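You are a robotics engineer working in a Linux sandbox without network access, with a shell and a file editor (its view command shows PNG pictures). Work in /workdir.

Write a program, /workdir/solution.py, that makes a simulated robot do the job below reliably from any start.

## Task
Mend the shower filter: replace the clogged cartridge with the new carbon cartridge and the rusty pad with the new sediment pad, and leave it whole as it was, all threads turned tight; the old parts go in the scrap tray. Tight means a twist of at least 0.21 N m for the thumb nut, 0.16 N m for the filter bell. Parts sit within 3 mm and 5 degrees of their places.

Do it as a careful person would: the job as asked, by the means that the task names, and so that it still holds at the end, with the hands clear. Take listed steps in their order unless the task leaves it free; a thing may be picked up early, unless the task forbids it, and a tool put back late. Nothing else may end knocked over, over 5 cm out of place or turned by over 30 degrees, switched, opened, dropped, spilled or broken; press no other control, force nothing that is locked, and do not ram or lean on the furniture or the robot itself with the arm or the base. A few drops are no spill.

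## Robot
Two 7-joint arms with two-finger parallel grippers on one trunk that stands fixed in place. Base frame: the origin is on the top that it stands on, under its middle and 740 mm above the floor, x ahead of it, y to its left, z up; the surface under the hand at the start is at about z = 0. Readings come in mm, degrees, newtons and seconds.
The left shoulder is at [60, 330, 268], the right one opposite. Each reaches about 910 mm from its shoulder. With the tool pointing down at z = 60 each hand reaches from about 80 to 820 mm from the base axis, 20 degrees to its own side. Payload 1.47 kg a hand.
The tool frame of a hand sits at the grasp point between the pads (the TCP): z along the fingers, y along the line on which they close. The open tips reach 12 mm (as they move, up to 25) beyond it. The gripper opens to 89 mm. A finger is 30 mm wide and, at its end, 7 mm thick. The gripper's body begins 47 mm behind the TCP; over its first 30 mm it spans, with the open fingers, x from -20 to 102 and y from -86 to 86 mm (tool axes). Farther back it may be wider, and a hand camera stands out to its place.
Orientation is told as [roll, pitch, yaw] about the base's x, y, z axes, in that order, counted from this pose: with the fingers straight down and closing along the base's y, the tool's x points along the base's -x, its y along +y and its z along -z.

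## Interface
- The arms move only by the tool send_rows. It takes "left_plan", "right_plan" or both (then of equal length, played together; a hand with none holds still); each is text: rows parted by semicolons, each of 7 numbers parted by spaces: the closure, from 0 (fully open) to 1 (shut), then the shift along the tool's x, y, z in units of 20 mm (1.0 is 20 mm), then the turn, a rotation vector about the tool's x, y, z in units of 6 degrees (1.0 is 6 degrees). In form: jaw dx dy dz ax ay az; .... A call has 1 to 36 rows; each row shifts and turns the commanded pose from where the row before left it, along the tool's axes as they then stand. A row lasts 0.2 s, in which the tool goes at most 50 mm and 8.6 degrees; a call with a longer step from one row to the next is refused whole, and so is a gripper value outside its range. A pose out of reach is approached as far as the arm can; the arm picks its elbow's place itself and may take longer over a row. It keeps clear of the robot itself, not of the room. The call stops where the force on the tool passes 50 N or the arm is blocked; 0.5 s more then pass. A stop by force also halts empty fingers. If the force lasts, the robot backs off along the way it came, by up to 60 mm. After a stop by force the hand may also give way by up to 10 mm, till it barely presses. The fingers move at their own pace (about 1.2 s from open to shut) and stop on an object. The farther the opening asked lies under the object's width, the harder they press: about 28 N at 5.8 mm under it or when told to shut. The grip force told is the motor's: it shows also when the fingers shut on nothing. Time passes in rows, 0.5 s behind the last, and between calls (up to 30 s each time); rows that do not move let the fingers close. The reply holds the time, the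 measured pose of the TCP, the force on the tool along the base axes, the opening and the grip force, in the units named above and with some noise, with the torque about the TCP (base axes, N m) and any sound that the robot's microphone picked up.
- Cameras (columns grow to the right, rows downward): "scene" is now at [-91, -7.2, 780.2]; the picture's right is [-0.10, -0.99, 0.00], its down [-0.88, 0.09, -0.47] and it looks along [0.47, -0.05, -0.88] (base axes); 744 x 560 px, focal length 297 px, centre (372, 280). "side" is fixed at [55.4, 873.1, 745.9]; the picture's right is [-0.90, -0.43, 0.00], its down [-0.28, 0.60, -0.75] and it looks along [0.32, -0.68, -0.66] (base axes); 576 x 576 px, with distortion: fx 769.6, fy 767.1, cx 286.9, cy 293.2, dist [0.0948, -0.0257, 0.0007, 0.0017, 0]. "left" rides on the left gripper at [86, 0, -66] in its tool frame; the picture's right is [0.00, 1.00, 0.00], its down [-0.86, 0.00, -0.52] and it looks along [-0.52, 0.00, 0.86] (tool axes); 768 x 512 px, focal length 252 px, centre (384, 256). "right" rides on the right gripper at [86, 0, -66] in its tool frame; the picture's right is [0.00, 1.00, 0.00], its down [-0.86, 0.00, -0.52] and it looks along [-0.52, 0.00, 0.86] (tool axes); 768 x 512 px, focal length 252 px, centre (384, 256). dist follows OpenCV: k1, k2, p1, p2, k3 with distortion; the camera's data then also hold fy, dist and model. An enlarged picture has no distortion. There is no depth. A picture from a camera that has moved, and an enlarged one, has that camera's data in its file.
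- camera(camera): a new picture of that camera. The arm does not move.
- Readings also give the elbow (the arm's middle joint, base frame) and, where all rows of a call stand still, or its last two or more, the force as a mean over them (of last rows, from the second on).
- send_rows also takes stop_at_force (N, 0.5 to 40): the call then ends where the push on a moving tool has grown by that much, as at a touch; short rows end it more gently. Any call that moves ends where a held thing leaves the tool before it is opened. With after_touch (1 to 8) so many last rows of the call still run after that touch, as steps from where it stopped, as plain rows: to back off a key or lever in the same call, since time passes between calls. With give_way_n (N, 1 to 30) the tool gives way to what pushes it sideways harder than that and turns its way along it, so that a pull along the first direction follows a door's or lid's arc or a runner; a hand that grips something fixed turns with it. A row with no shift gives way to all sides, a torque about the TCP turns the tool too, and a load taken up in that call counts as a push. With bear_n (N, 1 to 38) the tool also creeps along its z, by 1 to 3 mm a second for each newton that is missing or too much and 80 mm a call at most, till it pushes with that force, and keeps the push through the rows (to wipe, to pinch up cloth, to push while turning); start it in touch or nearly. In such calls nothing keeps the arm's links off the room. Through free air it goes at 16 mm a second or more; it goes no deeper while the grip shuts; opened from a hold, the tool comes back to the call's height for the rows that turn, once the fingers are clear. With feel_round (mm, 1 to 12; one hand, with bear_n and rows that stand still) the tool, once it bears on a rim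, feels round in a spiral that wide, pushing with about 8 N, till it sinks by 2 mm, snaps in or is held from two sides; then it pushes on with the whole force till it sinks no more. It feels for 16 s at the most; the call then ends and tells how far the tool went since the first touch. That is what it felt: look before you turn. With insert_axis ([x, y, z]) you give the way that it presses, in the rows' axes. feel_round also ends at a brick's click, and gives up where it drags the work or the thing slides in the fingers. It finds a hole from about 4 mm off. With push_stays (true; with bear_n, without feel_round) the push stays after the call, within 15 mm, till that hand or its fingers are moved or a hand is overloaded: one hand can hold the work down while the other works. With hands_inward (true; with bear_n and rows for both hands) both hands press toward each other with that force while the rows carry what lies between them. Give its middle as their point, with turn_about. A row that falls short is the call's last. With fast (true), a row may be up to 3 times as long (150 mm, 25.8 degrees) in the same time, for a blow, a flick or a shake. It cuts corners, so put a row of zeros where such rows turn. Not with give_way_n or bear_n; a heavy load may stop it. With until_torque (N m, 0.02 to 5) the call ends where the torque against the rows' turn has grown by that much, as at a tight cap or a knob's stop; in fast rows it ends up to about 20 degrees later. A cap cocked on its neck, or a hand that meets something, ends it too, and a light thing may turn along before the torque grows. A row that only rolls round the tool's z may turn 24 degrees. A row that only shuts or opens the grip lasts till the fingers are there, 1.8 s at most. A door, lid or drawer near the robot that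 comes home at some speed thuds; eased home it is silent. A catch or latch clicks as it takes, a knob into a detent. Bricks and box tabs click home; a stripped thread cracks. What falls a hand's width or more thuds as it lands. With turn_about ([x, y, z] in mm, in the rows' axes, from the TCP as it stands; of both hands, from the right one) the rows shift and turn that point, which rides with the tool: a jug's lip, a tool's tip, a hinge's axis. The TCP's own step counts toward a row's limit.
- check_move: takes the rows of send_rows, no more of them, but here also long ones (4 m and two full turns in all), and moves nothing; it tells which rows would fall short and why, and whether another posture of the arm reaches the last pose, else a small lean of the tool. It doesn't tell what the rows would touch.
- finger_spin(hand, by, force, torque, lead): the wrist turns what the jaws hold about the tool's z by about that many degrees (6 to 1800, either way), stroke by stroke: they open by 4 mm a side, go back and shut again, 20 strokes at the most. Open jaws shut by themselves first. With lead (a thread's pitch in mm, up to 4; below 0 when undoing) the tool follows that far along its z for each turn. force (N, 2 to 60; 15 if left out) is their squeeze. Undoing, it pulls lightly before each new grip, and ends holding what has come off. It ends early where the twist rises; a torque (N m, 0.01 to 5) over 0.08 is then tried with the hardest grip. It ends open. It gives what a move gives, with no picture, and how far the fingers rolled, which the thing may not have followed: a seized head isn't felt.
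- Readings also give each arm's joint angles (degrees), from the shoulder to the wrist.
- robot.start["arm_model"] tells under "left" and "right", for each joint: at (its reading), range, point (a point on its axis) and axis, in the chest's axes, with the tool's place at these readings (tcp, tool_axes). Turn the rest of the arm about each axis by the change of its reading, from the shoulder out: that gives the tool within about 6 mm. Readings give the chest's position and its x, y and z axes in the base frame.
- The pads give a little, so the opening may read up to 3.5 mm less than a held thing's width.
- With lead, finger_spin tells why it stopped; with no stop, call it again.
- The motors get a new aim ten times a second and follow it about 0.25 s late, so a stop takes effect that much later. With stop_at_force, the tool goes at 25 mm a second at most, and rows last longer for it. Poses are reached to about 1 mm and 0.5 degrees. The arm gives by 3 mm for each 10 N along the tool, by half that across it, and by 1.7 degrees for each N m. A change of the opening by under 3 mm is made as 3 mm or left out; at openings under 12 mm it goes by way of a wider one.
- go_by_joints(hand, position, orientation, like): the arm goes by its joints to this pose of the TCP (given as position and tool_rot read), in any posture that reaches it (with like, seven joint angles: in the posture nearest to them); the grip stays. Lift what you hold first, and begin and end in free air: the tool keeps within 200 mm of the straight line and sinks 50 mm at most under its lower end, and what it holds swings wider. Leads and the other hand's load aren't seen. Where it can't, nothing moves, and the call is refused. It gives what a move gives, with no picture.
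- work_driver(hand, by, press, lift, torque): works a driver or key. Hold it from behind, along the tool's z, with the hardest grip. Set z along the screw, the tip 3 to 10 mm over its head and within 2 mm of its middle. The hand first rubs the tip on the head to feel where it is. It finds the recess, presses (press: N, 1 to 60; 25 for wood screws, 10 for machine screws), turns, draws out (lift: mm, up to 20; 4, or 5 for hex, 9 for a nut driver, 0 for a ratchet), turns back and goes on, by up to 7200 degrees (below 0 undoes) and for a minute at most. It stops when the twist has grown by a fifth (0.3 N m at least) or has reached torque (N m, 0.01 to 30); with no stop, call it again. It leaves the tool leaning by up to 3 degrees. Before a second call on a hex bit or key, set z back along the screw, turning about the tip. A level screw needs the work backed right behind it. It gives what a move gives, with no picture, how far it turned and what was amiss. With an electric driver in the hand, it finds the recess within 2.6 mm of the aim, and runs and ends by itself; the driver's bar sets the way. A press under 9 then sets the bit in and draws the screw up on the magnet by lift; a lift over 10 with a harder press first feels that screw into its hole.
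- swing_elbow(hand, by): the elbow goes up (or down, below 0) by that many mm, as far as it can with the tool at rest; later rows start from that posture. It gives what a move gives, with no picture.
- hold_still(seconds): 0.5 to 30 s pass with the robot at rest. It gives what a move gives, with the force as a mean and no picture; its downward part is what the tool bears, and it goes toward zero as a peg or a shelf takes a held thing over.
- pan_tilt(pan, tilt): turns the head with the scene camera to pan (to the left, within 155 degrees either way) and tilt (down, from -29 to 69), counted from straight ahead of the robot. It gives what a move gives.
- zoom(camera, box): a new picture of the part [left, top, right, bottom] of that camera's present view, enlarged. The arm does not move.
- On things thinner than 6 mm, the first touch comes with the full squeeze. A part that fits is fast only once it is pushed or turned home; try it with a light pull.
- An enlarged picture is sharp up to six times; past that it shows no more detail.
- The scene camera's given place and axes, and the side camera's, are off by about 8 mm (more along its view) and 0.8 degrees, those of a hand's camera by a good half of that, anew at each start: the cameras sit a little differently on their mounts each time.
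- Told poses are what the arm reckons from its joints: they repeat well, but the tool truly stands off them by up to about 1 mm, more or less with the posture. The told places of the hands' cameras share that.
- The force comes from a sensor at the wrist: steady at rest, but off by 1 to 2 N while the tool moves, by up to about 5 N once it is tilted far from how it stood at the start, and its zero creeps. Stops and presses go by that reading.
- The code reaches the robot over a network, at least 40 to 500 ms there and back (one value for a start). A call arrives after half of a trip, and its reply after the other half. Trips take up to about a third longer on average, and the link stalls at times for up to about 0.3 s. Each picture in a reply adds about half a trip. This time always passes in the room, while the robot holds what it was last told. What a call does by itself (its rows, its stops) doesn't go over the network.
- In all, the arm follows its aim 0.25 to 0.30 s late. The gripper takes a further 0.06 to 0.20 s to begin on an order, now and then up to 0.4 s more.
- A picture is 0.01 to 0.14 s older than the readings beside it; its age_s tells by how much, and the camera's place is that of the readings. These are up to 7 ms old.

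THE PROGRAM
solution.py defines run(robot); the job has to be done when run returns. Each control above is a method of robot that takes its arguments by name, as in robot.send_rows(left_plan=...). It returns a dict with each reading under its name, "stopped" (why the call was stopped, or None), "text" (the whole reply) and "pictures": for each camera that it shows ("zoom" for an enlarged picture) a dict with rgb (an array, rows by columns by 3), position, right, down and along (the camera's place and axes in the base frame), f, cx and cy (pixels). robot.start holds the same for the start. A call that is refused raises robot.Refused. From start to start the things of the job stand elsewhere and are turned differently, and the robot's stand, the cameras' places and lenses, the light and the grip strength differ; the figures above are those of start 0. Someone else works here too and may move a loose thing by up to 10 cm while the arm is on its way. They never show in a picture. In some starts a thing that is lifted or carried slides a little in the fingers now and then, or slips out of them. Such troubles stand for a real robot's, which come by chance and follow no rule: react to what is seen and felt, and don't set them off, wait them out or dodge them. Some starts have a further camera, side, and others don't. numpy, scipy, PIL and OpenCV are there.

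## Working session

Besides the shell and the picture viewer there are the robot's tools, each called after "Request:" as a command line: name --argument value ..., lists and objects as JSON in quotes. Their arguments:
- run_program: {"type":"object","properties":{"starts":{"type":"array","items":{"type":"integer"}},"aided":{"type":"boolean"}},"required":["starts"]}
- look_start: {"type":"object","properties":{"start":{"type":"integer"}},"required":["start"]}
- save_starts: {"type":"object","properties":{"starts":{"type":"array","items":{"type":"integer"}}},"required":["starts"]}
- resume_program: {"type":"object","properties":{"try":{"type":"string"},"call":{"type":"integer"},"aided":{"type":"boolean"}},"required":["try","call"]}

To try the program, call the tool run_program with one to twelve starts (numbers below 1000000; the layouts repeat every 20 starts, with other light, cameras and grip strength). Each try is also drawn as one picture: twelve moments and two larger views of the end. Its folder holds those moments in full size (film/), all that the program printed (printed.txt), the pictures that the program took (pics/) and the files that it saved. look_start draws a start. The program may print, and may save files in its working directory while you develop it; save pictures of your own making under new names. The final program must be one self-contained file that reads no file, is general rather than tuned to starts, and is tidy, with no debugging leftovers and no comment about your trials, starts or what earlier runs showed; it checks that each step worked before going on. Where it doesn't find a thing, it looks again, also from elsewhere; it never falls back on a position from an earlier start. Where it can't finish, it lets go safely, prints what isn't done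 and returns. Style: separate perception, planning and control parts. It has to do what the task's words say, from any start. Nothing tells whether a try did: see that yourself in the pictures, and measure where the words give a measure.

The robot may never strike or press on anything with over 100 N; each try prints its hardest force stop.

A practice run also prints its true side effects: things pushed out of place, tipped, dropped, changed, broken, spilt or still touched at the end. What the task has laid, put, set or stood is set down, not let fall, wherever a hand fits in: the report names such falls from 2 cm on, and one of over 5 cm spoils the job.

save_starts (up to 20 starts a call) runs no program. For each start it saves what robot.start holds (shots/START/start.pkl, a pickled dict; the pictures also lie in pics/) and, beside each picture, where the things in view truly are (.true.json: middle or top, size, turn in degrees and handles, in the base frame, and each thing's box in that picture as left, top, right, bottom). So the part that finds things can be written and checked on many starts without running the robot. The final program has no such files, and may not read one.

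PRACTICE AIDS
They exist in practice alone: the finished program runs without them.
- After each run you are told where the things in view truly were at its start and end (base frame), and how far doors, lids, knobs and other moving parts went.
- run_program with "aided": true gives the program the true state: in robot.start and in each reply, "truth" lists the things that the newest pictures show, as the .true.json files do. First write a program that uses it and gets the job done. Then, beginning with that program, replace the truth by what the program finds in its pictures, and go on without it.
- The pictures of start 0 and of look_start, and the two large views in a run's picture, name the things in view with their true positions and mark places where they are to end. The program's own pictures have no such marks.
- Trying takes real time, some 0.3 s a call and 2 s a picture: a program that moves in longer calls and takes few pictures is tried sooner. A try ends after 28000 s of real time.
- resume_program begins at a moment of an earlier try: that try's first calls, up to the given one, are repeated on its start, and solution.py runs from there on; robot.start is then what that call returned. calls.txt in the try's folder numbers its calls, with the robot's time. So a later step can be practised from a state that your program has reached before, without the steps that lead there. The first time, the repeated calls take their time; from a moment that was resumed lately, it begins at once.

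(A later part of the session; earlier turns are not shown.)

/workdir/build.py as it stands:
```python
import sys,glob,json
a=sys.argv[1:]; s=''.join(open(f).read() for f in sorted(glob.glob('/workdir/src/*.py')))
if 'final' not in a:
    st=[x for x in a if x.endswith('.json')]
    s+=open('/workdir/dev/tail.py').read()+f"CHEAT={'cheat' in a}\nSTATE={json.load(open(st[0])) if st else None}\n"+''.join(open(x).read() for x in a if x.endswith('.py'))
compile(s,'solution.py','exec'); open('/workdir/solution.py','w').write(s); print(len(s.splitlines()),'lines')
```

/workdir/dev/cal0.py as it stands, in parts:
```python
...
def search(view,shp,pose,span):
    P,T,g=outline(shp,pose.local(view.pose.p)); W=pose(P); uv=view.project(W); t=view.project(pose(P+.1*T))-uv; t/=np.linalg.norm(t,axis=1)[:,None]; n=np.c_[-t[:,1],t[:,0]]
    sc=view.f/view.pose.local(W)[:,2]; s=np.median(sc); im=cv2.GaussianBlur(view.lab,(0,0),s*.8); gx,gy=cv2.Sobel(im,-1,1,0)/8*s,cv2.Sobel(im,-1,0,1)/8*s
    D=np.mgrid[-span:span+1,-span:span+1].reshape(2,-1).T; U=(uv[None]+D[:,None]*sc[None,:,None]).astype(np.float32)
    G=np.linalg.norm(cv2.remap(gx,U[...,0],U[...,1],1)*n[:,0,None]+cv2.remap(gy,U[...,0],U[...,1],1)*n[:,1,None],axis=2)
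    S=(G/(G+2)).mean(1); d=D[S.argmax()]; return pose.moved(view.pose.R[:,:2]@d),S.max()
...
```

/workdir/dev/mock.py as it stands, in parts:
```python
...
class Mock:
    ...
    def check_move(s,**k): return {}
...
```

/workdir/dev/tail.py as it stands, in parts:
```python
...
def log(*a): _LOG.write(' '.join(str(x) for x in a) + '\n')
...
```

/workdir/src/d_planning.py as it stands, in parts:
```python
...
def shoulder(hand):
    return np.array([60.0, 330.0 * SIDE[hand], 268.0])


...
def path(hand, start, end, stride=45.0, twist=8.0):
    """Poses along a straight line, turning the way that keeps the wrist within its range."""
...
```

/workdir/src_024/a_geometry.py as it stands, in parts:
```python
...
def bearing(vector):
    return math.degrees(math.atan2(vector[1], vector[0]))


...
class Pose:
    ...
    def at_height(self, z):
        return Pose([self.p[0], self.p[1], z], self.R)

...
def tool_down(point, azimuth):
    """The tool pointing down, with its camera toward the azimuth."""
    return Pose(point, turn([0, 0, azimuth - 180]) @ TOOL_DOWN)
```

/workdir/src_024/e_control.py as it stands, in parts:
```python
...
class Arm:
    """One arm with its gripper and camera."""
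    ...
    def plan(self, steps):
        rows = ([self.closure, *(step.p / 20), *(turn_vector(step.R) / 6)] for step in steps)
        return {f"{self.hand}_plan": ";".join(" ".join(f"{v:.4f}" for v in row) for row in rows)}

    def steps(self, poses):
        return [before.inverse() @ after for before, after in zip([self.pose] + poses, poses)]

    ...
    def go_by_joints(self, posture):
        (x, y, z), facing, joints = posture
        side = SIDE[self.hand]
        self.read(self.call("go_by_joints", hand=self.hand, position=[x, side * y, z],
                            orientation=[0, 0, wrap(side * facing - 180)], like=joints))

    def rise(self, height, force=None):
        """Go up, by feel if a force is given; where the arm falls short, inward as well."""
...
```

View /workdir/v/a.png

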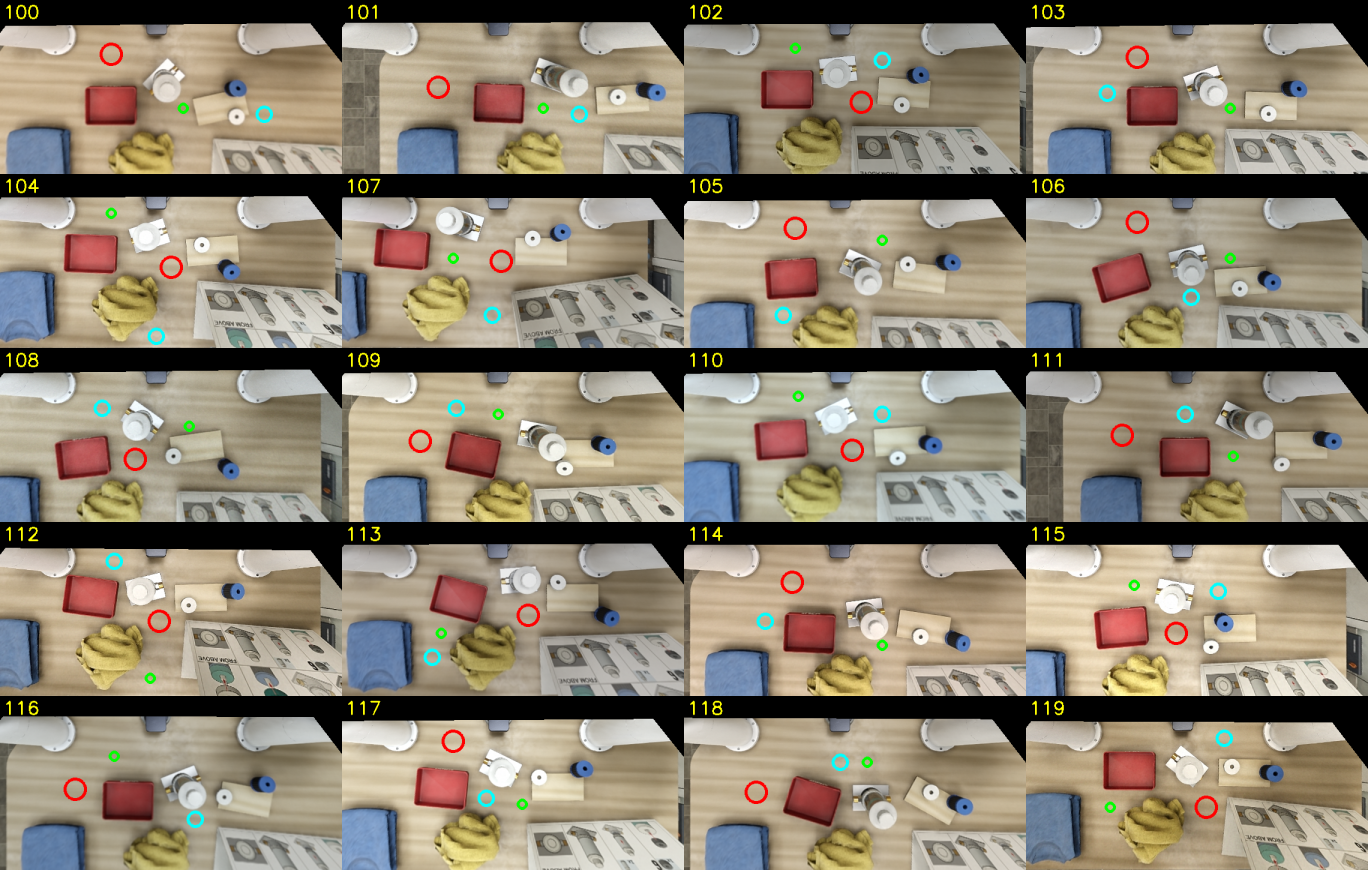

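```bash
cd /workdir && cat > dev/x_probe.py <<'E'
def main(job, spy):
    arm = job.arm
    for a in (job.arm, job.idle): a.rise(420)
    job.idle.go_by_joints(Arm.PARKED); arm.go_by_joints(Arm.READY)
    log('MAP', [(j['range']) for j in spy.start['arm_model']['left']['joints']] if 'joints' in spy.start['arm_model']['left'] else str(spy.start['arm_model']['left'])[:600])
    for x in range(70, 480, 35):
        row = ''
        for y in range(450, -340, -45):
            p = np.array([x, y, 28.0]); t = tool_down(p, bearing(p - shoulder('left')))
            r = spy.r.check_move(**arm.plan(arm.steps([q for s, e in ((arm.pose, t.at_height(200)), (t.at_height(200), t)) for q in path('left', s, e, 400, 60)])))
            s = r.get('left hand would fall short', '')
            row += '  .' if not s else ' J' + re.search(r'joint (\d)', s)[1] if 'joint' in s else '  B' if 'body' in s or 'near' in s else '  ?'
        log('MAP', f'{x:3d}', row)
    log('MAP    ', ''.join(f'{y//10:3d}' for y in range(450, -340, -45)))
E
python build.py dev/x_probe.py
```

```text
1732 lines
```

Request:
run_program --starts '[100]' --aided true

```text
start 100: the program ran to its end; ended at 44 s after 220 calls; force stops 0; side effects: none; picture: runs/025_start100/film.png
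truly, at the start (base frame, mm): filter head middle [205.0, 23.0, 64.0], turned -45.0 degrees; new carbon cartridge middle [231.0, 245.0, 27.0], turned -54.0 degrees; mineral ring middle [205.0, 23.0, 96.0], turned -45.0 degrees; new sediment pad middle [322.0, 256.0, 14.0], turned 78.0 degrees; thumb nut middle [205.0, 23.0, 123.0], turned -45.0 degrees; filter bell middle [205.0, 23.0, 102.0], turned -45.0 degrees; clogged cartridge middle [205.0, 23.0, 67.0], turned -45.0 degrees; rusty pad middle [205.0, 23.0, 110.0], turned -45.0 degrees; scrap top [285.0, -145.0, 4.0], turned -90.0 degrees; spares board middle [294.0, 211.0, 4.0], turned -77.0 degrees; yellow t-shirt middle [470.0, -46.0, 28.0], its own corners (two of the hem, then the upper outer ends) [[407.0, -28.0, 2.0], [436.0, -115.0, 2.0], [466.0, -142.0, 1.0], [426.0, 36.0, 1.0]], the middle of its top edge [570.0, -67.0, 2.0], 20% lying open; scrap tray middle [285.0, -145.0, 15.0], turned -90.0 degrees; shower filter leaflet middle [509.0, 392.0, 133.0], turned -93.0 degrees; folded blue t-shirt middle [467.0, -375.0, 31.0], turned -89.0 degrees; folded blue t-shirt middle [477.0, -371.0, 10.0], turned -91.0 degrees
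truly, at the end (base frame, mm): filter head middle [205.0, 23.0, 64.0], turned -45.0 degrees; new carbon cartridge middle [231.0, 245.0, 27.0], turned -54.0 degrees; mineral ring middle [205.0, 23.0, 96.0], turned -45.0 degrees; new sediment pad middle [322.0, 256.0, 14.0], turned 78.0 degrees; thumb nut middle [205.0, 23.0, 123.0], turned -45.0 degrees; filter bell middle [205.0, 23.0, 102.0], turned -45.0 degrees; clogged cartridge middle [205.0, 23.0, 67.0], turned -45.0 degrees; rusty pad middle [205.0, 23.0, 110.0], turned -45.0 degrees; scrap top [285.0, -145.0, 4.0], turned -90.0 degrees; spares board middle [294.0, 211.0, 4.0], turned -77.0 degrees; yellow t-shirt middle [470.0, -46.0, 28.0], its own corners (two of the hem, then the upper outer ends) [[407.0, -28.0, 2.0], [436.0, -115.0, 2.0], [466.0, -142.0, 1.0], [426.0, 36.0, 1.0]], the middle of its top edge [570.0, -67.0, 2.0], 20% lying open
```

```bash
cd /workdir && grep MAP runs/025_start100/log.txt | cut -c1-400
```

```text
MAP {'at': [52.21, -22.05, -15.98, 125.87, -6.08, 75.55, -141.15], 'range': [[-175.0, 175.0], [-116.0, 118.0], [-175.0, 175.0], [-3.0, 181.0], [-175.0, 175.0], [-95.0, 178.0], [-175.0, 175.0]], 'point': [[60.0, 330.0, 0.0], [60.0, 330.0, 0.0], [-7.4, 416.9, 271.6], [32.7, 388.8, 290.6], [311.0, 175.0, 279.3], [311.0, 175.0, 279.3], [370.0, 127.3, 182.2]], 'axis': [[0.0, 0.0, -1.0], [0.7903, 0.6128
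MAP  70   B  B  B  B  B  B J2  .  .  B  B  B  .  ?  ?  ?  ?  ?
MAP 105   B  B  B  B  B  B J2  .  .  .  B  .  .  .  ?  ?  ?  ?
MAP 140  J2  B  B  B  B J2 J2  .  .  .  .  .  .  .  .  ?  ?  ?
MAP 175  J2 J2  B  B  B J2  .  .  .  .  .  .  .  .  .  .  ?  ?
MAP 210   . J2 J2 J2 J2  .  .  .  .  .  .  .  .  .  .  .  B  ?
MAP 245   .  .  .  .  .  .  .  .  .  .  .  .  .  .  .  .  .  .
MAP 280   .  .  .  .  .  .  .  .  .  .  .  .  .  .  .  .  .  .
MAP 315   .  .  .  .  .  .  .  .  .  .  .  .  .  .  .  .  .  .
MAP 350   .  .  .  .  .  .  .  .  .  .  .  .  .  .  .  .  .  ?
MAP 385   .  .  .  .  .  .  .  .  .  .  .  .  .  .  .  .  .  ?
MAP 420   .  .  .  .  .  .  .  .  .  .  .  .  .  .  .  .  .  ?
MAP 455   .  .  .  .  .  .  .  .  .  .  .  .  .  .  .  .  ?  ?
MAP      45 40 36 31 27 22 18 13  9  4  0 -5 -9-14-18-23-27-32
```

```bash
cd /workdir && wc -l src/*.py && cat src/d_planning.py
```

```text
  119 src/a_geometry.py
  174 src/b_things.py
  376 src/c_perception.py
  304 src/d_planning.py
  202 src/e_control.py
  429 src/f_job.py
 1604 total
# =============================================================================
# Planning
# =============================================================================

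ASIDE, IN_TRAY, ON_FILTER = "aside", "in the scrap tray", "on the filter"
STEPS = ((BELL, ASIDE), (NUT, ASIDE), (OLD_PAD, IN_TRAY), (RING, ASIDE), (OLD_CARTRIDGE, IN_TRAY),
         (NEW_CARTRIDGE, ON_FILTER), (RING, ON_FILTER), (NEW_PAD, ON_FILTER), (NUT, ON_FILTER),
         (BELL, ON_FILTER))

SIDE = {"left": 1, "right": -1}
FULL_OPENING = 89.0
MOST_ROLL = 140
PLAY = 17          # how much wider than a part the fingers open
SQUEEZE = 11       # how much narrower they are told to shut, which gives the full force
STAND_OFF = 45     # how far back from a grip the hand stops for a last look
LEANS = (0, -10, 10, -20, 20, -32, 32, -45, 45, -62, 62)    # of the tool from a part's axis
SLIGHT_LEAN = 25
CLUTTER_TOP = 80
MIDDLE = np.array([270.0, 0.0, 0.0])    # of the room that the arms work in
ROBOT = (((Cylinder(70, 0, 300),), Pose([60, 330, 0])),
         ((Cylinder(70, 0, 300),), Pose([60, -330, 0])),
         ((Box(55, 35, 0, 700),), Pose()))


class Scene:
    """What is known of the things on the table."""

    def __init__(self):
        self.stack = [OLD_CARTRIDGE, RING, OLD_PAD, NUT, BELL]
        self.loose = {NEW_CARTRIDGE: None, NEW_PAD: None}
        self.head = self.tray = self.board = self.leaflet = None
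        self.bare = self.clutter = None

    def seat_of(self, part):
        return upright(*self.head(UP * (part.seat + part.height))[:2], part.seat)

    def pose_of(self, part):
        return self.seat_of(part) if self.head and part in self.stack else self.loose.get(part)

    def on_stem(self, pose):
        return flat_distance(pose.p, self.head.p) < 8 and pose.p[2] > 30

    def in_tray(self, part, pose):
        x, y, _ = self.tray.local(part.middle(pose))
        return abs(x) < TRAY[0].half_x - 15 and abs(y) < TRAY[0].half_y - 15

    def may_rest(self, part, pose):
        """Whether there is something under a part seen at this pose."""
        on_clutter = self.clutter is not None and self.clutter[cell_of(pose.p)] < part.radius
        highest = STEM_TOP + 4 if self.on_stem(pose) else CLUTTER_TOP if on_clutter else 16
        return -14 < part.lowest(pose) < highest

    def remove(self, part):
        self.loose.pop(part, None)
        self.stack = [other for other in self.stack if other is not part]

    def put(self, part, pose):
        self.remove(part)
        if pose and self.on_stem(pose) and abs(pose.p[2] - part.seat) < 1 and pose.tilt < 3:
            self.stack.append(part)
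        else:
            self.loose[part] = pose

    def things(self, but=None, head=True):
        """The shapes and poses of the things that stand up from the table."""
        things = [(part.shape, pose) for part, pose in self.loose.items() if part is not but]
        things += [(TRAY, self.tray), (LEAFLET, self.leaflet)]
        things += [(filter_shape(self.stack), self.head)] if head else []
        return [(shape, pose) for shape, pose in things if pose]

    def in_view(self, but=None):
        """All that is known to hide the table."""
        return self.things(but) + list(ROBOT) + ([(BOARD, self.board)] if self.board else [])

    def clear_level(self):
        """The height from which on anything may be carried over the filter and the parts."""
        tops = [part.seat + part.height for part in self.stack]
        tops += [pose.p[2] + part.height for part, pose in self.loose.items() if pose]
        return 20 + max(tops + [BELL.height])


def shoulder(hand):
    return np.array([60.0, 330.0 * SIDE[hand], 268.0])


def azimuth(tool):
    return bearing(swing(tool.axis, -UP) @ tool.R[:, 0])


def roll_of(hand, tool):
    """How far the hand's camera is turned from facing away from the shoulder."""
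    return wrap(azimuth(tool) - bearing(tool.p - shoulder(hand)))


def are_close(one, other, distance, degrees):
    miss = one.inverse() @ other
    return np.linalg.norm(miss.p) < distance and np.linalg.norm(turn_vector(miss.R)) < degrees


def rolled(tool, degrees):
    return tool @ Pose(R=turn([0, 0, degrees]))


def may_reach(hand, tool):
    wrist = tool([0, 0, -247]) - shoulder(hand)
    stretch = math.hypot(math.hypot(*wrist[:2]) - 76, wrist[2])
    return 104 < stretch < 645 and abs(roll_of(hand, tool)) <= MOST_ROLL


def path(hand, start, end, stride=45.0, twist=8.0):
    """Poses along a straight line, turning the way that keeps the wrist within its range."""
    swept = wrap(bearing(end.p - shoulder(hand)) - bearing(start.p - shoulder(hand)))
    turned = swept + roll_of(hand, end) - roll_of(hand, start)
    count = math.ceil(max(np.linalg.norm(end.p - start.p) / stride,
                          (abs(turned) + 1.3 * angle(start.axis, end.axis)) / twist, 1))
    poses = []
    for share in np.linspace(0, 1, count + 1)[1:]:
        axis = start.axis + share * (end.axis - start.axis)
        tool = tool_down(start.p + share * (end.p - start.p), azimuth(start) + share * turned)
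        poses.append(Pose(tool.p, swing(-UP, axis / np.linalg.norm(axis)) @ tool.R))
    return poses


def safe_height(scene, load, tilt):
    """The height of the TCP at which the fingers and their load pass over everything."""
    return scene.clear_level() + 26 + (load.tips if load else 0) + tilt / 2


def way_over(scene, start, end, load):
    """The two corners of the way up, across at a safe height, and down."""
    height = safe_height(scene, load, max(start.tilt, end.tilt))
    if flat_distance(start.p, end.p) < 10 and abs(wrap(azimuth(end) - azimuth(start))) < 10:
        height = max(start.p[2], end.p[2])
    return [pose.at_height(max(pose.p[2], height)) for pose in (start, end)]


def stand_off(tool):
    """The pose from which the open fingers slide down past what they are to grip."""
    way = UP - (UP @ tool.R[:, 1]) * tool.R[:, 1]
    return tool.moved(STAND_OFF * way / np.linalg.norm(way))


def tip_reach(opening):
    """How far the finger tips stand beyond the TCP; they swing forward as they shut."""
    return math.sqrt(55 ** 2 - (35.5 - (FULL_OPENING - opening) / 2) ** 2) - 30


def hand_points(opening):
    """Points on the fingers, their links, the camera and the wrist, in the tool's axes."""
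    tip, inner = tip_reach(opening), opening / 2
    blocks = (((-15, 15), (inner, inner + 8), (tip - 17, tip)),
              ((-15, 15), (inner, inner + 17), (tip - 45, tip - 17)),
              ((-20, 20), (inner, inner + 42), (-77, tip - 45)),
              ((20, 102), (0, 25), (-100, -47)),
              ((-45, 45), (0, 55), (-200, -77)))
    half = np.vstack([np.mgrid[x[0]:x[1]:4j, y[0]:y[1]:3j, z[0]:z[1]:3j].reshape(3, -1).T
                      for x, y, z in blocks])
    return np.vstack([half, half * [1, -1, 1]])


def gaps(things, points):
    """How far each point is from the nearest of the things."""
    nearest = np.full(len(points), np.inf)
    for shape, pose in things:
        local = pose.local(points)
        nearest = np.min([nearest] + [solid.gap(local) for solid in shape], 0)
    return nearest


def clearances(scene, tools, part, at_head):
    """For each pose, the room of the open and the shut hand: to things, and to clutter."""
    own = np.vstack([hand_points(part.width), hand_points(part.width + PLAY)])
    points = np.array([tool(own) for tool in tools]).reshape(-1, 3)
    room = gaps(scene.things(but=part, head=not at_head), points)
    room[points[:, 2] < 1] = -1
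    if scene.board:
        over_board = gaps([(BOARD, scene.board)], points * [1, 1, 0]) < 3
        room[over_board & (points[:, 2] < BOARD_TOP + 1)] = -1
    clutter = np.maximum(scene.clutter[cell_of(points)], points[:, 2] - CLUTTER_TOP)
    return room.reshape(len(tools), -1).min(1), clutter.reshape(len(tools), -1).min(1)


def ranked(scene, hand, now, options, part, at_head):
    """Of (tool pose, cost) options, the poses with room for the hand, best first."""
    options = [(tool, cost) for tool, cost in options if may_reach(hand, tool)]
    if not options:
        return []
    tools = [tool for tool, _ in options]
    room, clutter = clearances(scene, tools, part, at_head)
    rolls = np.array([roll_of(hand, tool) for tool in tools])
    costs = (np.array([cost for _, cost in options]) + 2 * np.maximum(16 - room, 0)
             + 2 * np.maximum(12 - clutter, 0) + (rolls / 40) ** 2
             + abs(rolls - roll_of(hand, now)) / 30)
    return [tools[k] for k in np.argsort(costs) if room[k] > 2]


def grip_on(part, lean, higher):
    """The tool in the part's axes. Fingers that lean hold the part near their lower corner."""
    return (Pose(UP * (part.tips + higher), TOOL_DOWN @ turn([0, lean, 0]))
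            @ Pose([np.clip(lean / 4, -12, 12), 0, -tip_reach(part.width)]))


def grips(scene, hand, now, part, pose):
    """Tool poses that take the part where it is and could stand it upright, best first."""
    at_head = scene.on_stem(pose)
    most = 0 if at_head else SLIGHT_LEAN if pose.tilt < SLIGHT_LEAN else 90
    options = []
    for lean, higher in itertools.product(LEANS, (0,) if at_head else (0, 3)):
        grip = grip_on(part, lean, higher)
        if abs(lean) <= most and grip(hand_points(part.width))[:, 2].min() > 1.2:
            tools = [pose @ upright(0, 0, yaw=spin) @ grip for spin in range(0, 360, 15)]
            options += [(tool, 2.5 * abs(lean) + 4 * higher + (tool.tilt / 6) ** 2)
                        for tool in tools if angle(tool.axis, -UP) < 70]
    return ranked(scene, hand, now, options, part, at_head)


def free_spots(scene, hand, part, most=12):
    """(Place, cost) on bare wood, in easy reach and out of the way of the work still to come.

    To the sides the table is trusted only as far as something is known to stand on it.
    """
    points = table_from(70)[::5, ::5].reshape(-1, 3)
    ys = [pose.p[1] for _, pose in scene.in_view()]
    points = points[(points[:, 1] >= min(ys)) & (points[:, 1] <= max(ys))]
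    points = points[scene.bare[cell_of(points)] > part.radius + 8]
    if scene.board:
        points = points[gaps([(BOARD, scene.board)], points) > part.radius + 10]
    shares = [scene.clutter[cell_of(points)] / (50 + part.height / 2),
              gaps(ROBOT, points) / (100 + part.height / 3)]
    for shape, pose in scene.things(but=part):
        tall = part is BELL or shape is BELL.shape
        shares.append(gaps([(shape, pose)], points) / (120 if tall else 70))
    fits = gaps(scene.things(but=part), points) > part.radius + 12
    reach = np.linalg.norm((points - shoulder(hand))[:, :2], axis=1)
    costs = (150 * (1 - np.minimum(np.min(shares, 0), 1))
             + np.maximum(abs(reach - 440) - 180, 0) / 2
             + np.linalg.norm(points - scene.head.p, axis=1) / 15
             + np.maximum(abs(points[:, 0] - MIDDLE[0]) - 130, 0) / 3)
    spots = []
    for k in np.argsort(costs):
        if fits[k] and all(flat_distance(points[k], spot) > 35 for spot, _ in spots):
            spots.append((points[k], costs[k]))
    return spots[:most]


def tray_slots(scene, part):
    """(Place, cost) on the tray's floor; the ends come first, to leave room for another."""
    others = [other.middle(pose) for other, pose in scene.loose.items()
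              if pose and other is not part]
    slots = [(scene.tray([x, y, TRAY_FLOOR]), abs(abs(x) - 35) + abs(y) / 3)
             for x in (-43, -35, -20, 0, 20, 35, 43) for y in (-20, 0, 20)]
    return [slot for slot in slots if all(flat_distance(slot[0], p) > 58 for p in others)]


def placings(scene, hand, now, part, hold, goal):
    """Tool poses that leave the held part upright at the goal, best first."""
    if goal == ON_FILTER:
        places = [(scene.seat_of(part).p, 0)]
    else:
        places = tray_slots(scene, part) if goal == IN_TRAY else free_spots(scene, hand, part)
    options = [(upright(*place, spin) @ hold.inverse(), cost)
               for place, cost in places for spin in range(0, 360, 20)]
    return ranked(scene, hand, now, options, part, goal == ON_FILTER)


def placing_at(place, now, hold):
    """The tool pose, turned as little as may be from now, that stands the held part here."""
    held = now @ hold
    return Pose(place, swing(held.axis, UP) @ held.R) @ hold.inverse()


def next_stop(part, hold, goal):
    """The goal, or aside for a new grip if the part sits too askew in the fingers for it."""
    if goal == ON_FILTER and part.pitch:
        return goal if hold.tilt < 3.5 and math.hypot(*hold.p[:2]) < 3 else ASIDE
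    return goal if hold.tilt < SLIGHT_LEAN else ASIDE


def rolls_with_room(scene, hand, tool, part, way):
    """The tool rolled on in steps of 10 degrees, for as long as the hand has room."""
    count = int((MOST_ROLL + way * roll_of(hand, tool)) / 10)
    tools = [rolled(tool, way * 10 * k) for k in range(count + 1)]
    room, _ = clearances(scene, tools, part, at_head=True)
    return tools[:int(np.argmin(np.r_[room[1:] > 8, False])) + 1]


def calibration_poses(hand, head):
    """Tool poses round the filter, at several heights and on and off its axis."""
    poses = []
    for roll, height, aside in ((110, 310, 0), (110, 225, 0), (55, 245, 60), (0, 225, 0),
                                (-25, 300, -60), (-55, 225, 0), (-110, 235, 40)):
        tool = tool_down(head.p + UP * height, bearing(head.p - shoulder(hand)) + roll)
        poses.append(tool @ Pose([0, aside, 0]))
    return poses if hand == "right" else poses[::-1]


def viewpoints(hand):
    """Tool poses that look over the table: the first takes in all of it."""
    others = [np.array(point) for point in ((300, 150, 380), (280, -130, 380), (330, 330, 400))]
    return [tool_down([220, 0, 400], 180)] + [
        tool_down(point, bearing(point - shoulder(hand)) + roll)
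        for point, roll in zip(others, (-60 * SIDE[hand], 0, 60 * SIDE[hand]))]
```

```bash
cd /workdir && cat src/f_job.py
```

```text
# =============================================================================
# The job
# =============================================================================


class Job:
    """One arm works while the other is parked; they swap where reach calls for it."""

    TRIES = 7

    def __init__(self, robot):
        self.arm, self.idle = Arm(robot, "left"), Arm(robot, "right")
        self.scene = Scene()
        self.tightened = set()
        self.to_do = list(STEPS)

    def run(self):
        try:
            self.persist(self.begin)
            while self.to_do:
                self.persist(lambda: self.bring(*self.to_do[0]))
                self.to_do.pop(0)
            self.survey()
            self.to_do = [step for step in dict(STEPS).items() if not self.is_done(*step)]
        except Mishap as mishap:
            print(f"Giving up: {mishap}.")
        finally:
            self.let_go()
        for part, goal in self.to_do:
            print(f"Not done: the {part.name} is to go {goal}.")
        if not self.to_do:
            print("The filter is mended and the old parts are in the scrap tray.")

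    def persist(self, step):
        """Do a step; after a mishap get clear, look round and do it again."""
        mishap = None
        for _ in range(self.TRIES):
            try:
                if mishap:
                    self.recover(mishap)
                return step()
            except Mishap as another:
                mishap = another
                print(f"Trouble: {mishap}.")
        raise mishap

    def is_done(self, part, goal):
        if goal == ON_FILTER:
            return part in self.scene.stack and (not part.pitch or part in self.tightened)
        pose = self.scene.loose.get(part)
        if pose is None or self.scene.on_stem(pose):
            return False
        return goal == ASIDE or self.scene.in_tray(part, pose)

    def bring(self, part, goal):
        """Take the part to its goal, by way of a new grip where it needs one."""
        for _ in range(3):
            if not self.is_done(part, goal):
                if not self.arm.load:
                    self.fetch(part, goal)
                self.deliver(goal)
        if not self.is_done(part, goal):
            raise Mishap(f"the {part.name} did not end {goal}")

    # ---- arms

    def begin(self):
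        for arm in (self.arm, self.idle):
            arm.rise(420)
        try:
            self.idle.go_by_joints(Arm.PARKED)
        except Mishap:
            self.arm.go_by_joints(Arm.PARKED)
            self.idle.go_by_joints(Arm.PARKED)
        self.arm.go_by_joints(Arm.READY)
        self.survey()

    def swap_arms(self):
        if self.arm.load:
            self.deliver(ASIDE)
        self.arm.rise(400)
        self.arm.go_by_joints(Arm.READY)
        self.arm.go_by_joints(Arm.PARKED)
        self.arm, self.idle = self.idle, self.arm
        self.arm.go_by_joints(Arm.READY)

    def get_clear(self):
        """Let go of what is lost or sits on a thread, and lift the hand."""
        arm, scene, part = self.arm, self.scene, self.arm.load
        if part and not arm.holds(part):
            scene.put(part, None)
            arm.open(FULL_OPENING / 2)
        elif part and part.pitch and scene.on_stem(arm.load_pose):
            if arm.load_pose.p[2] < part.seat + part.thread + 1.5:
                scene.put(part, arm.load_pose)
                arm.open(part.width + PLAY)
        arm.rise(safe_height(scene, arm.load, arm.pose.tilt), force=12)

    def recover(self, mishap):
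        self.get_clear()
        if isinstance(mishap, OutOfReach):
            self.swap_arms()
        if self.scene.head:
            self.survey()

    def let_go(self):
        """Leave the hand empty and clear of everything."""
        arm = self.arm
        with contextlib.suppress(Mishap):
            self.get_clear()
            if arm.load:
                self.deliver(ASIDE)
        with contextlib.suppress(Mishap):
            if arm.load:
                arm.feel_to(arm.pose.at_height(0))
                arm.open(arm.opening + PLAY)
        with contextlib.suppress(Mishap):
            arm.rise(350)

    def choose(self, tools, what):
        """The first of the tool poses that the arm gets to."""
        for tool in tools[:40]:
            corners = way_over(self.scene, self.arm.pose, stand_off(tool), self.arm.load)
            if self.arm.can_follow(corners + [stand_off(tool), tool]):
                return tool
        raise OutOfReach(f"the {self.arm.hand} arm cannot reach {what}")

    def travel(self, end):
        arm = self.arm
        for corner in way_over(self.scene, arm.pose, end, arm.load):
            arm.move(corner)
        if arm.pose.p[2] > end.p[2] + 3 and arm.feel_to(end, stride=20, force=5):
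            raise Mishap("something is in the hand's way")
        arm.settle(end)

    def visit(self, poses):
        """Go to each of these poses that the arm gets to."""
        for pose in poses:
            if self.arm.can_follow(way_over(self.scene, self.arm.pose, pose, self.arm.load)):
                self.travel(pose)
                yield pose

    # ---- looking

    def survey(self):
        """Find all things anew, from further viewpoints while one is missing."""
        arm, scene = self.arm, self.scene
        if not arm.load:
            arm.open(FULL_OPENING)
        if arm.mount is None:
            self.calibrate()
        searches = [self.search_head, self.search_tray]
        searches += [functools.partial(self.search_part, part) for part in scene.loose]
        views = []
        for _ in self.visit(viewpoints(arm.hand)):
            views.append(arm.look())
            searches = [search for search in searches if not search(views[-1])]
            if not searches:
                break
        if searches and scene.bare is None:
            raise Mishap("the tray or a new part is not in sight")
        if not searches and not arm.load:
            self.map_room(views[0])

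    def map_room(self, view):
        """Note where there is room to work and to leave things."""
        scene = self.scene
        known = [scene.board] if scene.board else list(filter(None, scene.loose.values()))
        scene.board = find_board(view, np.mean([pose.p for pose in known or [scene.head]], 0))
        scene.leaflet = find_leaflet(view) or scene.leaflet
        scene.bare, scene.clutter = map_table(view, scene.in_view())

    def calibrate(self):
        """Measure how the camera sits on the hand, by looking at the filter from all round."""
        arm, scene = self.arm, self.scene
        if not any(self.search_head(arm.look()) for _ in self.visit(viewpoints(arm.hand))):
            raise Mishap("the filter is not in sight")
        ends = scene.head([[0, 0, 0], [0, 0, scene.clear_level() - 20]])
        views = [arm.zoom(ends, 75) for _ in self.visit(calibration_poses(arm.hand, scene.head))]
        if len(views) < 4:
            raise OutOfReach(f"the {arm.hand} arm cannot get round the filter")
        arm.mount = calibrate(views, filter_shape(scene.stack), scene.head)
        if arm.mount is None:
            raise Mishap("the pictures of the filter do not agree")

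    def search_head(self, view):
        scene = self.scene
        guesses = [(scene.head, 21)] if scene.head else []
        if BELL in scene.stack:
            guesses += [(pose.at_height(0), 21) for pose in sightings(view, BELL, BELL.seat)]
        guesses += [(scene.head, 111)] if scene.head else []
        for guess, span in guesses:
            head = find_head(self.arm.zoom(guess.p, span + 85), guess.p, span)
            if head:
                scene.head = head
                return True
        return False

    def search_tray(self, view):
        tray = find_tray(view)
        self.scene.tray = tray or self.scene.tray
        return bool(tray)

    def search_part(self, part, view):
        scene = self.scene
        guesses = [scene.loose.get(part)] + sightings(view, part, BOARD_TOP / 2)
        guesses += [scene.seat_of(part).at_height(z) for z in (part.seat + part.thread, 115)]
        if scene.clutter is not None:
            guesses += newcomers(view, part, scene.in_view(but=part), scene.clutter)
        for guess in filter(None, guesses):
            pose = view.shows(guess.p) and self.measure(part, guess)
            if pose:
                scene.put(part, pose)
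                return True
        return False

    def measure(self, part, guess):
        """A part's pose near the guess, from an enlarged picture, or None."""
        view = self.arm.zoom(guess([[0, 0, 0], [0, 0, part.height]]), part.radius + 22)
        level = upright(*part.middle(guess)[:2], guess.p[2], guess.yaw)
        pose = (measure_part(view, part, [guess] + tipped(part, level, 14, 8), 16)
                or find_toppled(view, part, guess))
        if pose is None or not self.scene.may_rest(part, pose):
            return None
        return grounded(view, part, pose) if part.lowest(pose) < 0 else pose

    def look_at(self, part, guess):
        pose = self.measure(part, guess)
        self.scene.put(part, pose or guess)
        if pose is None:
            raise Mishap(f"the {part.name} is not where it was expected")
        return pose

    def look_at_load(self):
        """Measure how the part sits in the fingers; False if it cannot be made out."""
        arm, part, guess = self.arm, self.arm.load, self.arm.load_pose
        view = arm.zoom(guess([[0, 0, -8], [0, 0, part.height]]), part.radius + 12)
        guesses = slipped(part, guess, arm.pose.R[:, 1])
        pose = measure_part(view, part, guesses, 12, guess.axis, least_tilt=3)
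        if pose:
            arm.hold = arm.pose.inverse() @ pose
        return bool(pose)

    def look_at_goal(self, goal):
        """Measure the filter or the tray anew; True if it is much where it was thought."""
        arm, scene = self.arm, self.scene
        if goal == ASIDE:
            return True
        if goal == IN_TRAY:
            old, new = scene.tray, measure_tray(arm.zoom(scene.tray.p, 120), scene.tray)
            scene.tray = new or old
        else:
            view = arm.zoom(scene.head([[0, 0, 0], [0, 0, STEM_TOP]]), 60)
            old, new = scene.head, measure_head(view, scene.stack, scene.head)
            scene.head = new or old
        if new is None:
            raise Mishap(f"the place {goal} is not where it was")
        return flat_distance(old.p, new.p) < 6

    # ---- taking and leaving

    def fetch(self, part, goal):
        """Take the part from wherever it is and lift it clear."""
        arm, scene = self.arm, self.scene
        pose = scene.pose_of(part)
        if pose is None:
            raise Mishap(f"the {part.name} is not in sight")
        tool = self.choose(grips(scene, arm.hand, arm.pose, part, pose), f"the {part.name}")
        hold = tool.inverse() @ pose
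        stop = next_stop(part, hold, goal)
        self.choose(placings(scene, arm.hand, tool, part, hold, stop), f"a place {stop}")
        arm.open(part.width + PLAY)
        for _ in range(3):
            self.travel(stand_off(tool))
            pose = self.look_at(part, pose)
            tool = self.choose(grips(scene, arm.hand, arm.pose, part, pose), f"the {part.name}")
            if are_close(arm.pose, stand_off(tool), 12, 20):
                break
        else:
            raise Mishap(f"the {part.name} cannot be made out")
        arm.settle(stand_off(tool))
        if arm.feel_to(tool):
            raise Mishap(f"the fingers met something at the {part.name}")
        arm.settle(tool)
        if part.pitch and scene.on_stem(pose):
            self.unscrew(part, tool, pose)
        else:
            arm.grip(part, pose)
        scene.remove(part)
        arm.rise(safe_height(scene, part, tool.tilt), force=8 if scene.on_stem(pose) else None)

    def deliver(self, goal):
        """Leave the load at its goal, or aside if it sits badly in the fingers."""
        stop, place = self.carry(goal)
        if stop == ON_FILTER:
            self.fit()
        else:
            self.set_down(place)
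        self.release()

    def carry(self, goal):
        """Bring the load over its next stop; give that stop and the place for its foot."""
        arm, scene, part = self.arm, self.scene, self.arm.load
        for _ in range(5):
            hold = arm.hold
            stop = next_stop(part, hold, goal)
            tool = self.choose(placings(scene, arm.hand, arm.pose, part, hold, stop),
                               f"a place {stop}")
            over = tool.at_height(safe_height(scene, part, tool.tilt))
            if stop == ON_FILTER:
                over = over.moved(-(part.radius + 15) * heading(azimuth(over)))
            self.travel(over)
            if not self.look_at_goal(stop):
                continue
            if not self.look_at_load() and stop == ON_FILTER:
                goal = ASIDE
            if next_stop(part, arm.hold, goal) == stop and are_close(hold, arm.hold, 25, 6):
                return stop, (tool @ hold).p
        raise Mishap(f"the {part.name} or its place keeps shifting")

    def lower(self, place, slack):
        """Let the load down till it touches; True if it got within the slack of the place.

        An early touch may come of its having slid in the fingers, so that is looked into.
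        """
        arm = self.arm
        tool = placing_at(place, arm.pose, arm.hold)
        if not arm.feel_to(tool.raised(6)):
            arm.feel_to(tool.raised(-5), stride=1.5, force=3)
        if arm.load_pose.p[2] > place[2] + slack and not self.look_at_load():
            slack += arm.load.height - arm.load.tips
        return arm.load_pose.p[2] <= place[2] + slack

    def set_down(self, place):
        arm = self.arm
        arm.move(placing_at(place, arm.pose, arm.hold).at_height(arm.pose.p[2]))
        if not self.lower(place, slack=6):
            raise Mishap(f"something is under the {arm.load.name}")

    def fit(self):
        """Slide the load onto the stem, and screw it on if it has a thread."""
        arm, part = self.arm, self.arm.load
        place = np.r_[self.scene.head(UP * STEM_TOP)[:2], part.seat + part.thread]
        tool = placing_at(place, arm.pose, arm.hold)
        arm.move(tool.at_height(arm.pose.p[2]))
        if part.pitch:
            start, span = self.stroke(part, tool, +1)
            arm.roll_to(start.at_height(arm.pose.p[2]))
        foot = STEM_TOP + 8
        for _ in range(4):
            entry = placing_at([*place[:2], foot], arm.pose, arm.hold)
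            arm.move(entry)
            arm.settle(entry)
            if self.lower(place, slack=3):
                break
            foot = arm.load_pose.p[2] + 5
        else:
            raise Mishap(f"the {part.name} catches on its way down")
        if part.pitch:
            self.screw_on(part, span)

    def release(self):
        """Open, draw back and see where the part has come to stand."""
        arm, part, pose = self.arm, self.arm.load, self.arm.load_pose
        self.scene.put(part, pose)
        arm.open(part.width + PLAY)
        arm.move(stand_off(arm.pose))
        arm.send([Pose()])
        self.look_at(part, pose)

    # ---- threads

    def stroke(self, part, tool, way):
        """Where the longest roll through this pose begins, and how many degrees it has."""
        arm, limits = self.arm, {}
        for side in (-1, 1):
            tools = rolls_with_room(self.scene, arm.hand, tool, part, side)
            reached = arm.reaches(tools)
            limits[side] = 10 * max(reached - 1 - (reached < len(tools)), 0)
        if sum(limits.values()) < 110:
            raise OutOfReach(f"the {arm.hand} arm cannot turn the {part.name}")
        return rolled(tool, -way * limits[-way]), sum(limits.values())

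    def unscrew(self, part, tool, pose):
        """Undo the part stroke by stroke, and end holding it."""
        arm = self.arm
        self.tightened.discard(part)
        start, span = self.stroke(part, tool, -1)
        lead = part.pitch * span / 360
        for number in range(math.ceil(part.thread / lead) + 4):
            risen = min(number * lead, part.seat + part.thread - pose.p[2])
            arm.roll_to(start.raised(risen))
            arm.grip(part, pose.raised(risen))
            loosening = 0 if number else 40
            if loosening:
                if pose.p[2] > part.seat + 2 and arm.pulls_free():
                    return
                arm.press_and_roll(-loosening)
            arm.roll(loosening - span, part.pitch)
            if arm.pulls_free():
                return
            arm.open(part.width + PLAY)
        raise Mishap(f"the {part.name} does not come off")

    def screw_on(self, part, span):
        """Catch the thread, run the part down and tighten it; end holding it."""
        arm, seat = self.arm, self.scene.seat_of(part)
        start = tool_down(seat.p + UP * (part.tips + tip_reach(part.width)), azimuth(arm.pose))
        arm.roll(span, step=16, bear_n=4, until_torque=0.1,
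                 turn_about=[*map(float, arm.hold.p[:2]), 0.0])
        if arm.pulls_free():
            raise Mishap(f"the {part.name} did not catch its thread")
        height, run = part.thread, span - 45
        for _ in range(math.ceil(360 * part.thread / part.pitch / run) + 3):
            turned = roll_of(arm.hand, start) - roll_of(arm.hand, arm.pose)
            height = max(height - part.pitch * turned / 360, 0)
            arm.open(part.width + PLAY)
            arm.roll_to(start.raised(height))
            zero = arm.torque
            arm.grip(part, seat.raised(height))
            step = 10 if height > 0.6 * part.thread else 4
            if arm.roll(run, part.pitch, step, until_torque=0.1) and arm.tighten(part.tight, zero):
                self.tightened.add(part)
                return
        raise Mishap(f"the {part.name} does not get tight")


def run(robot):
    Job(robot).run()
```

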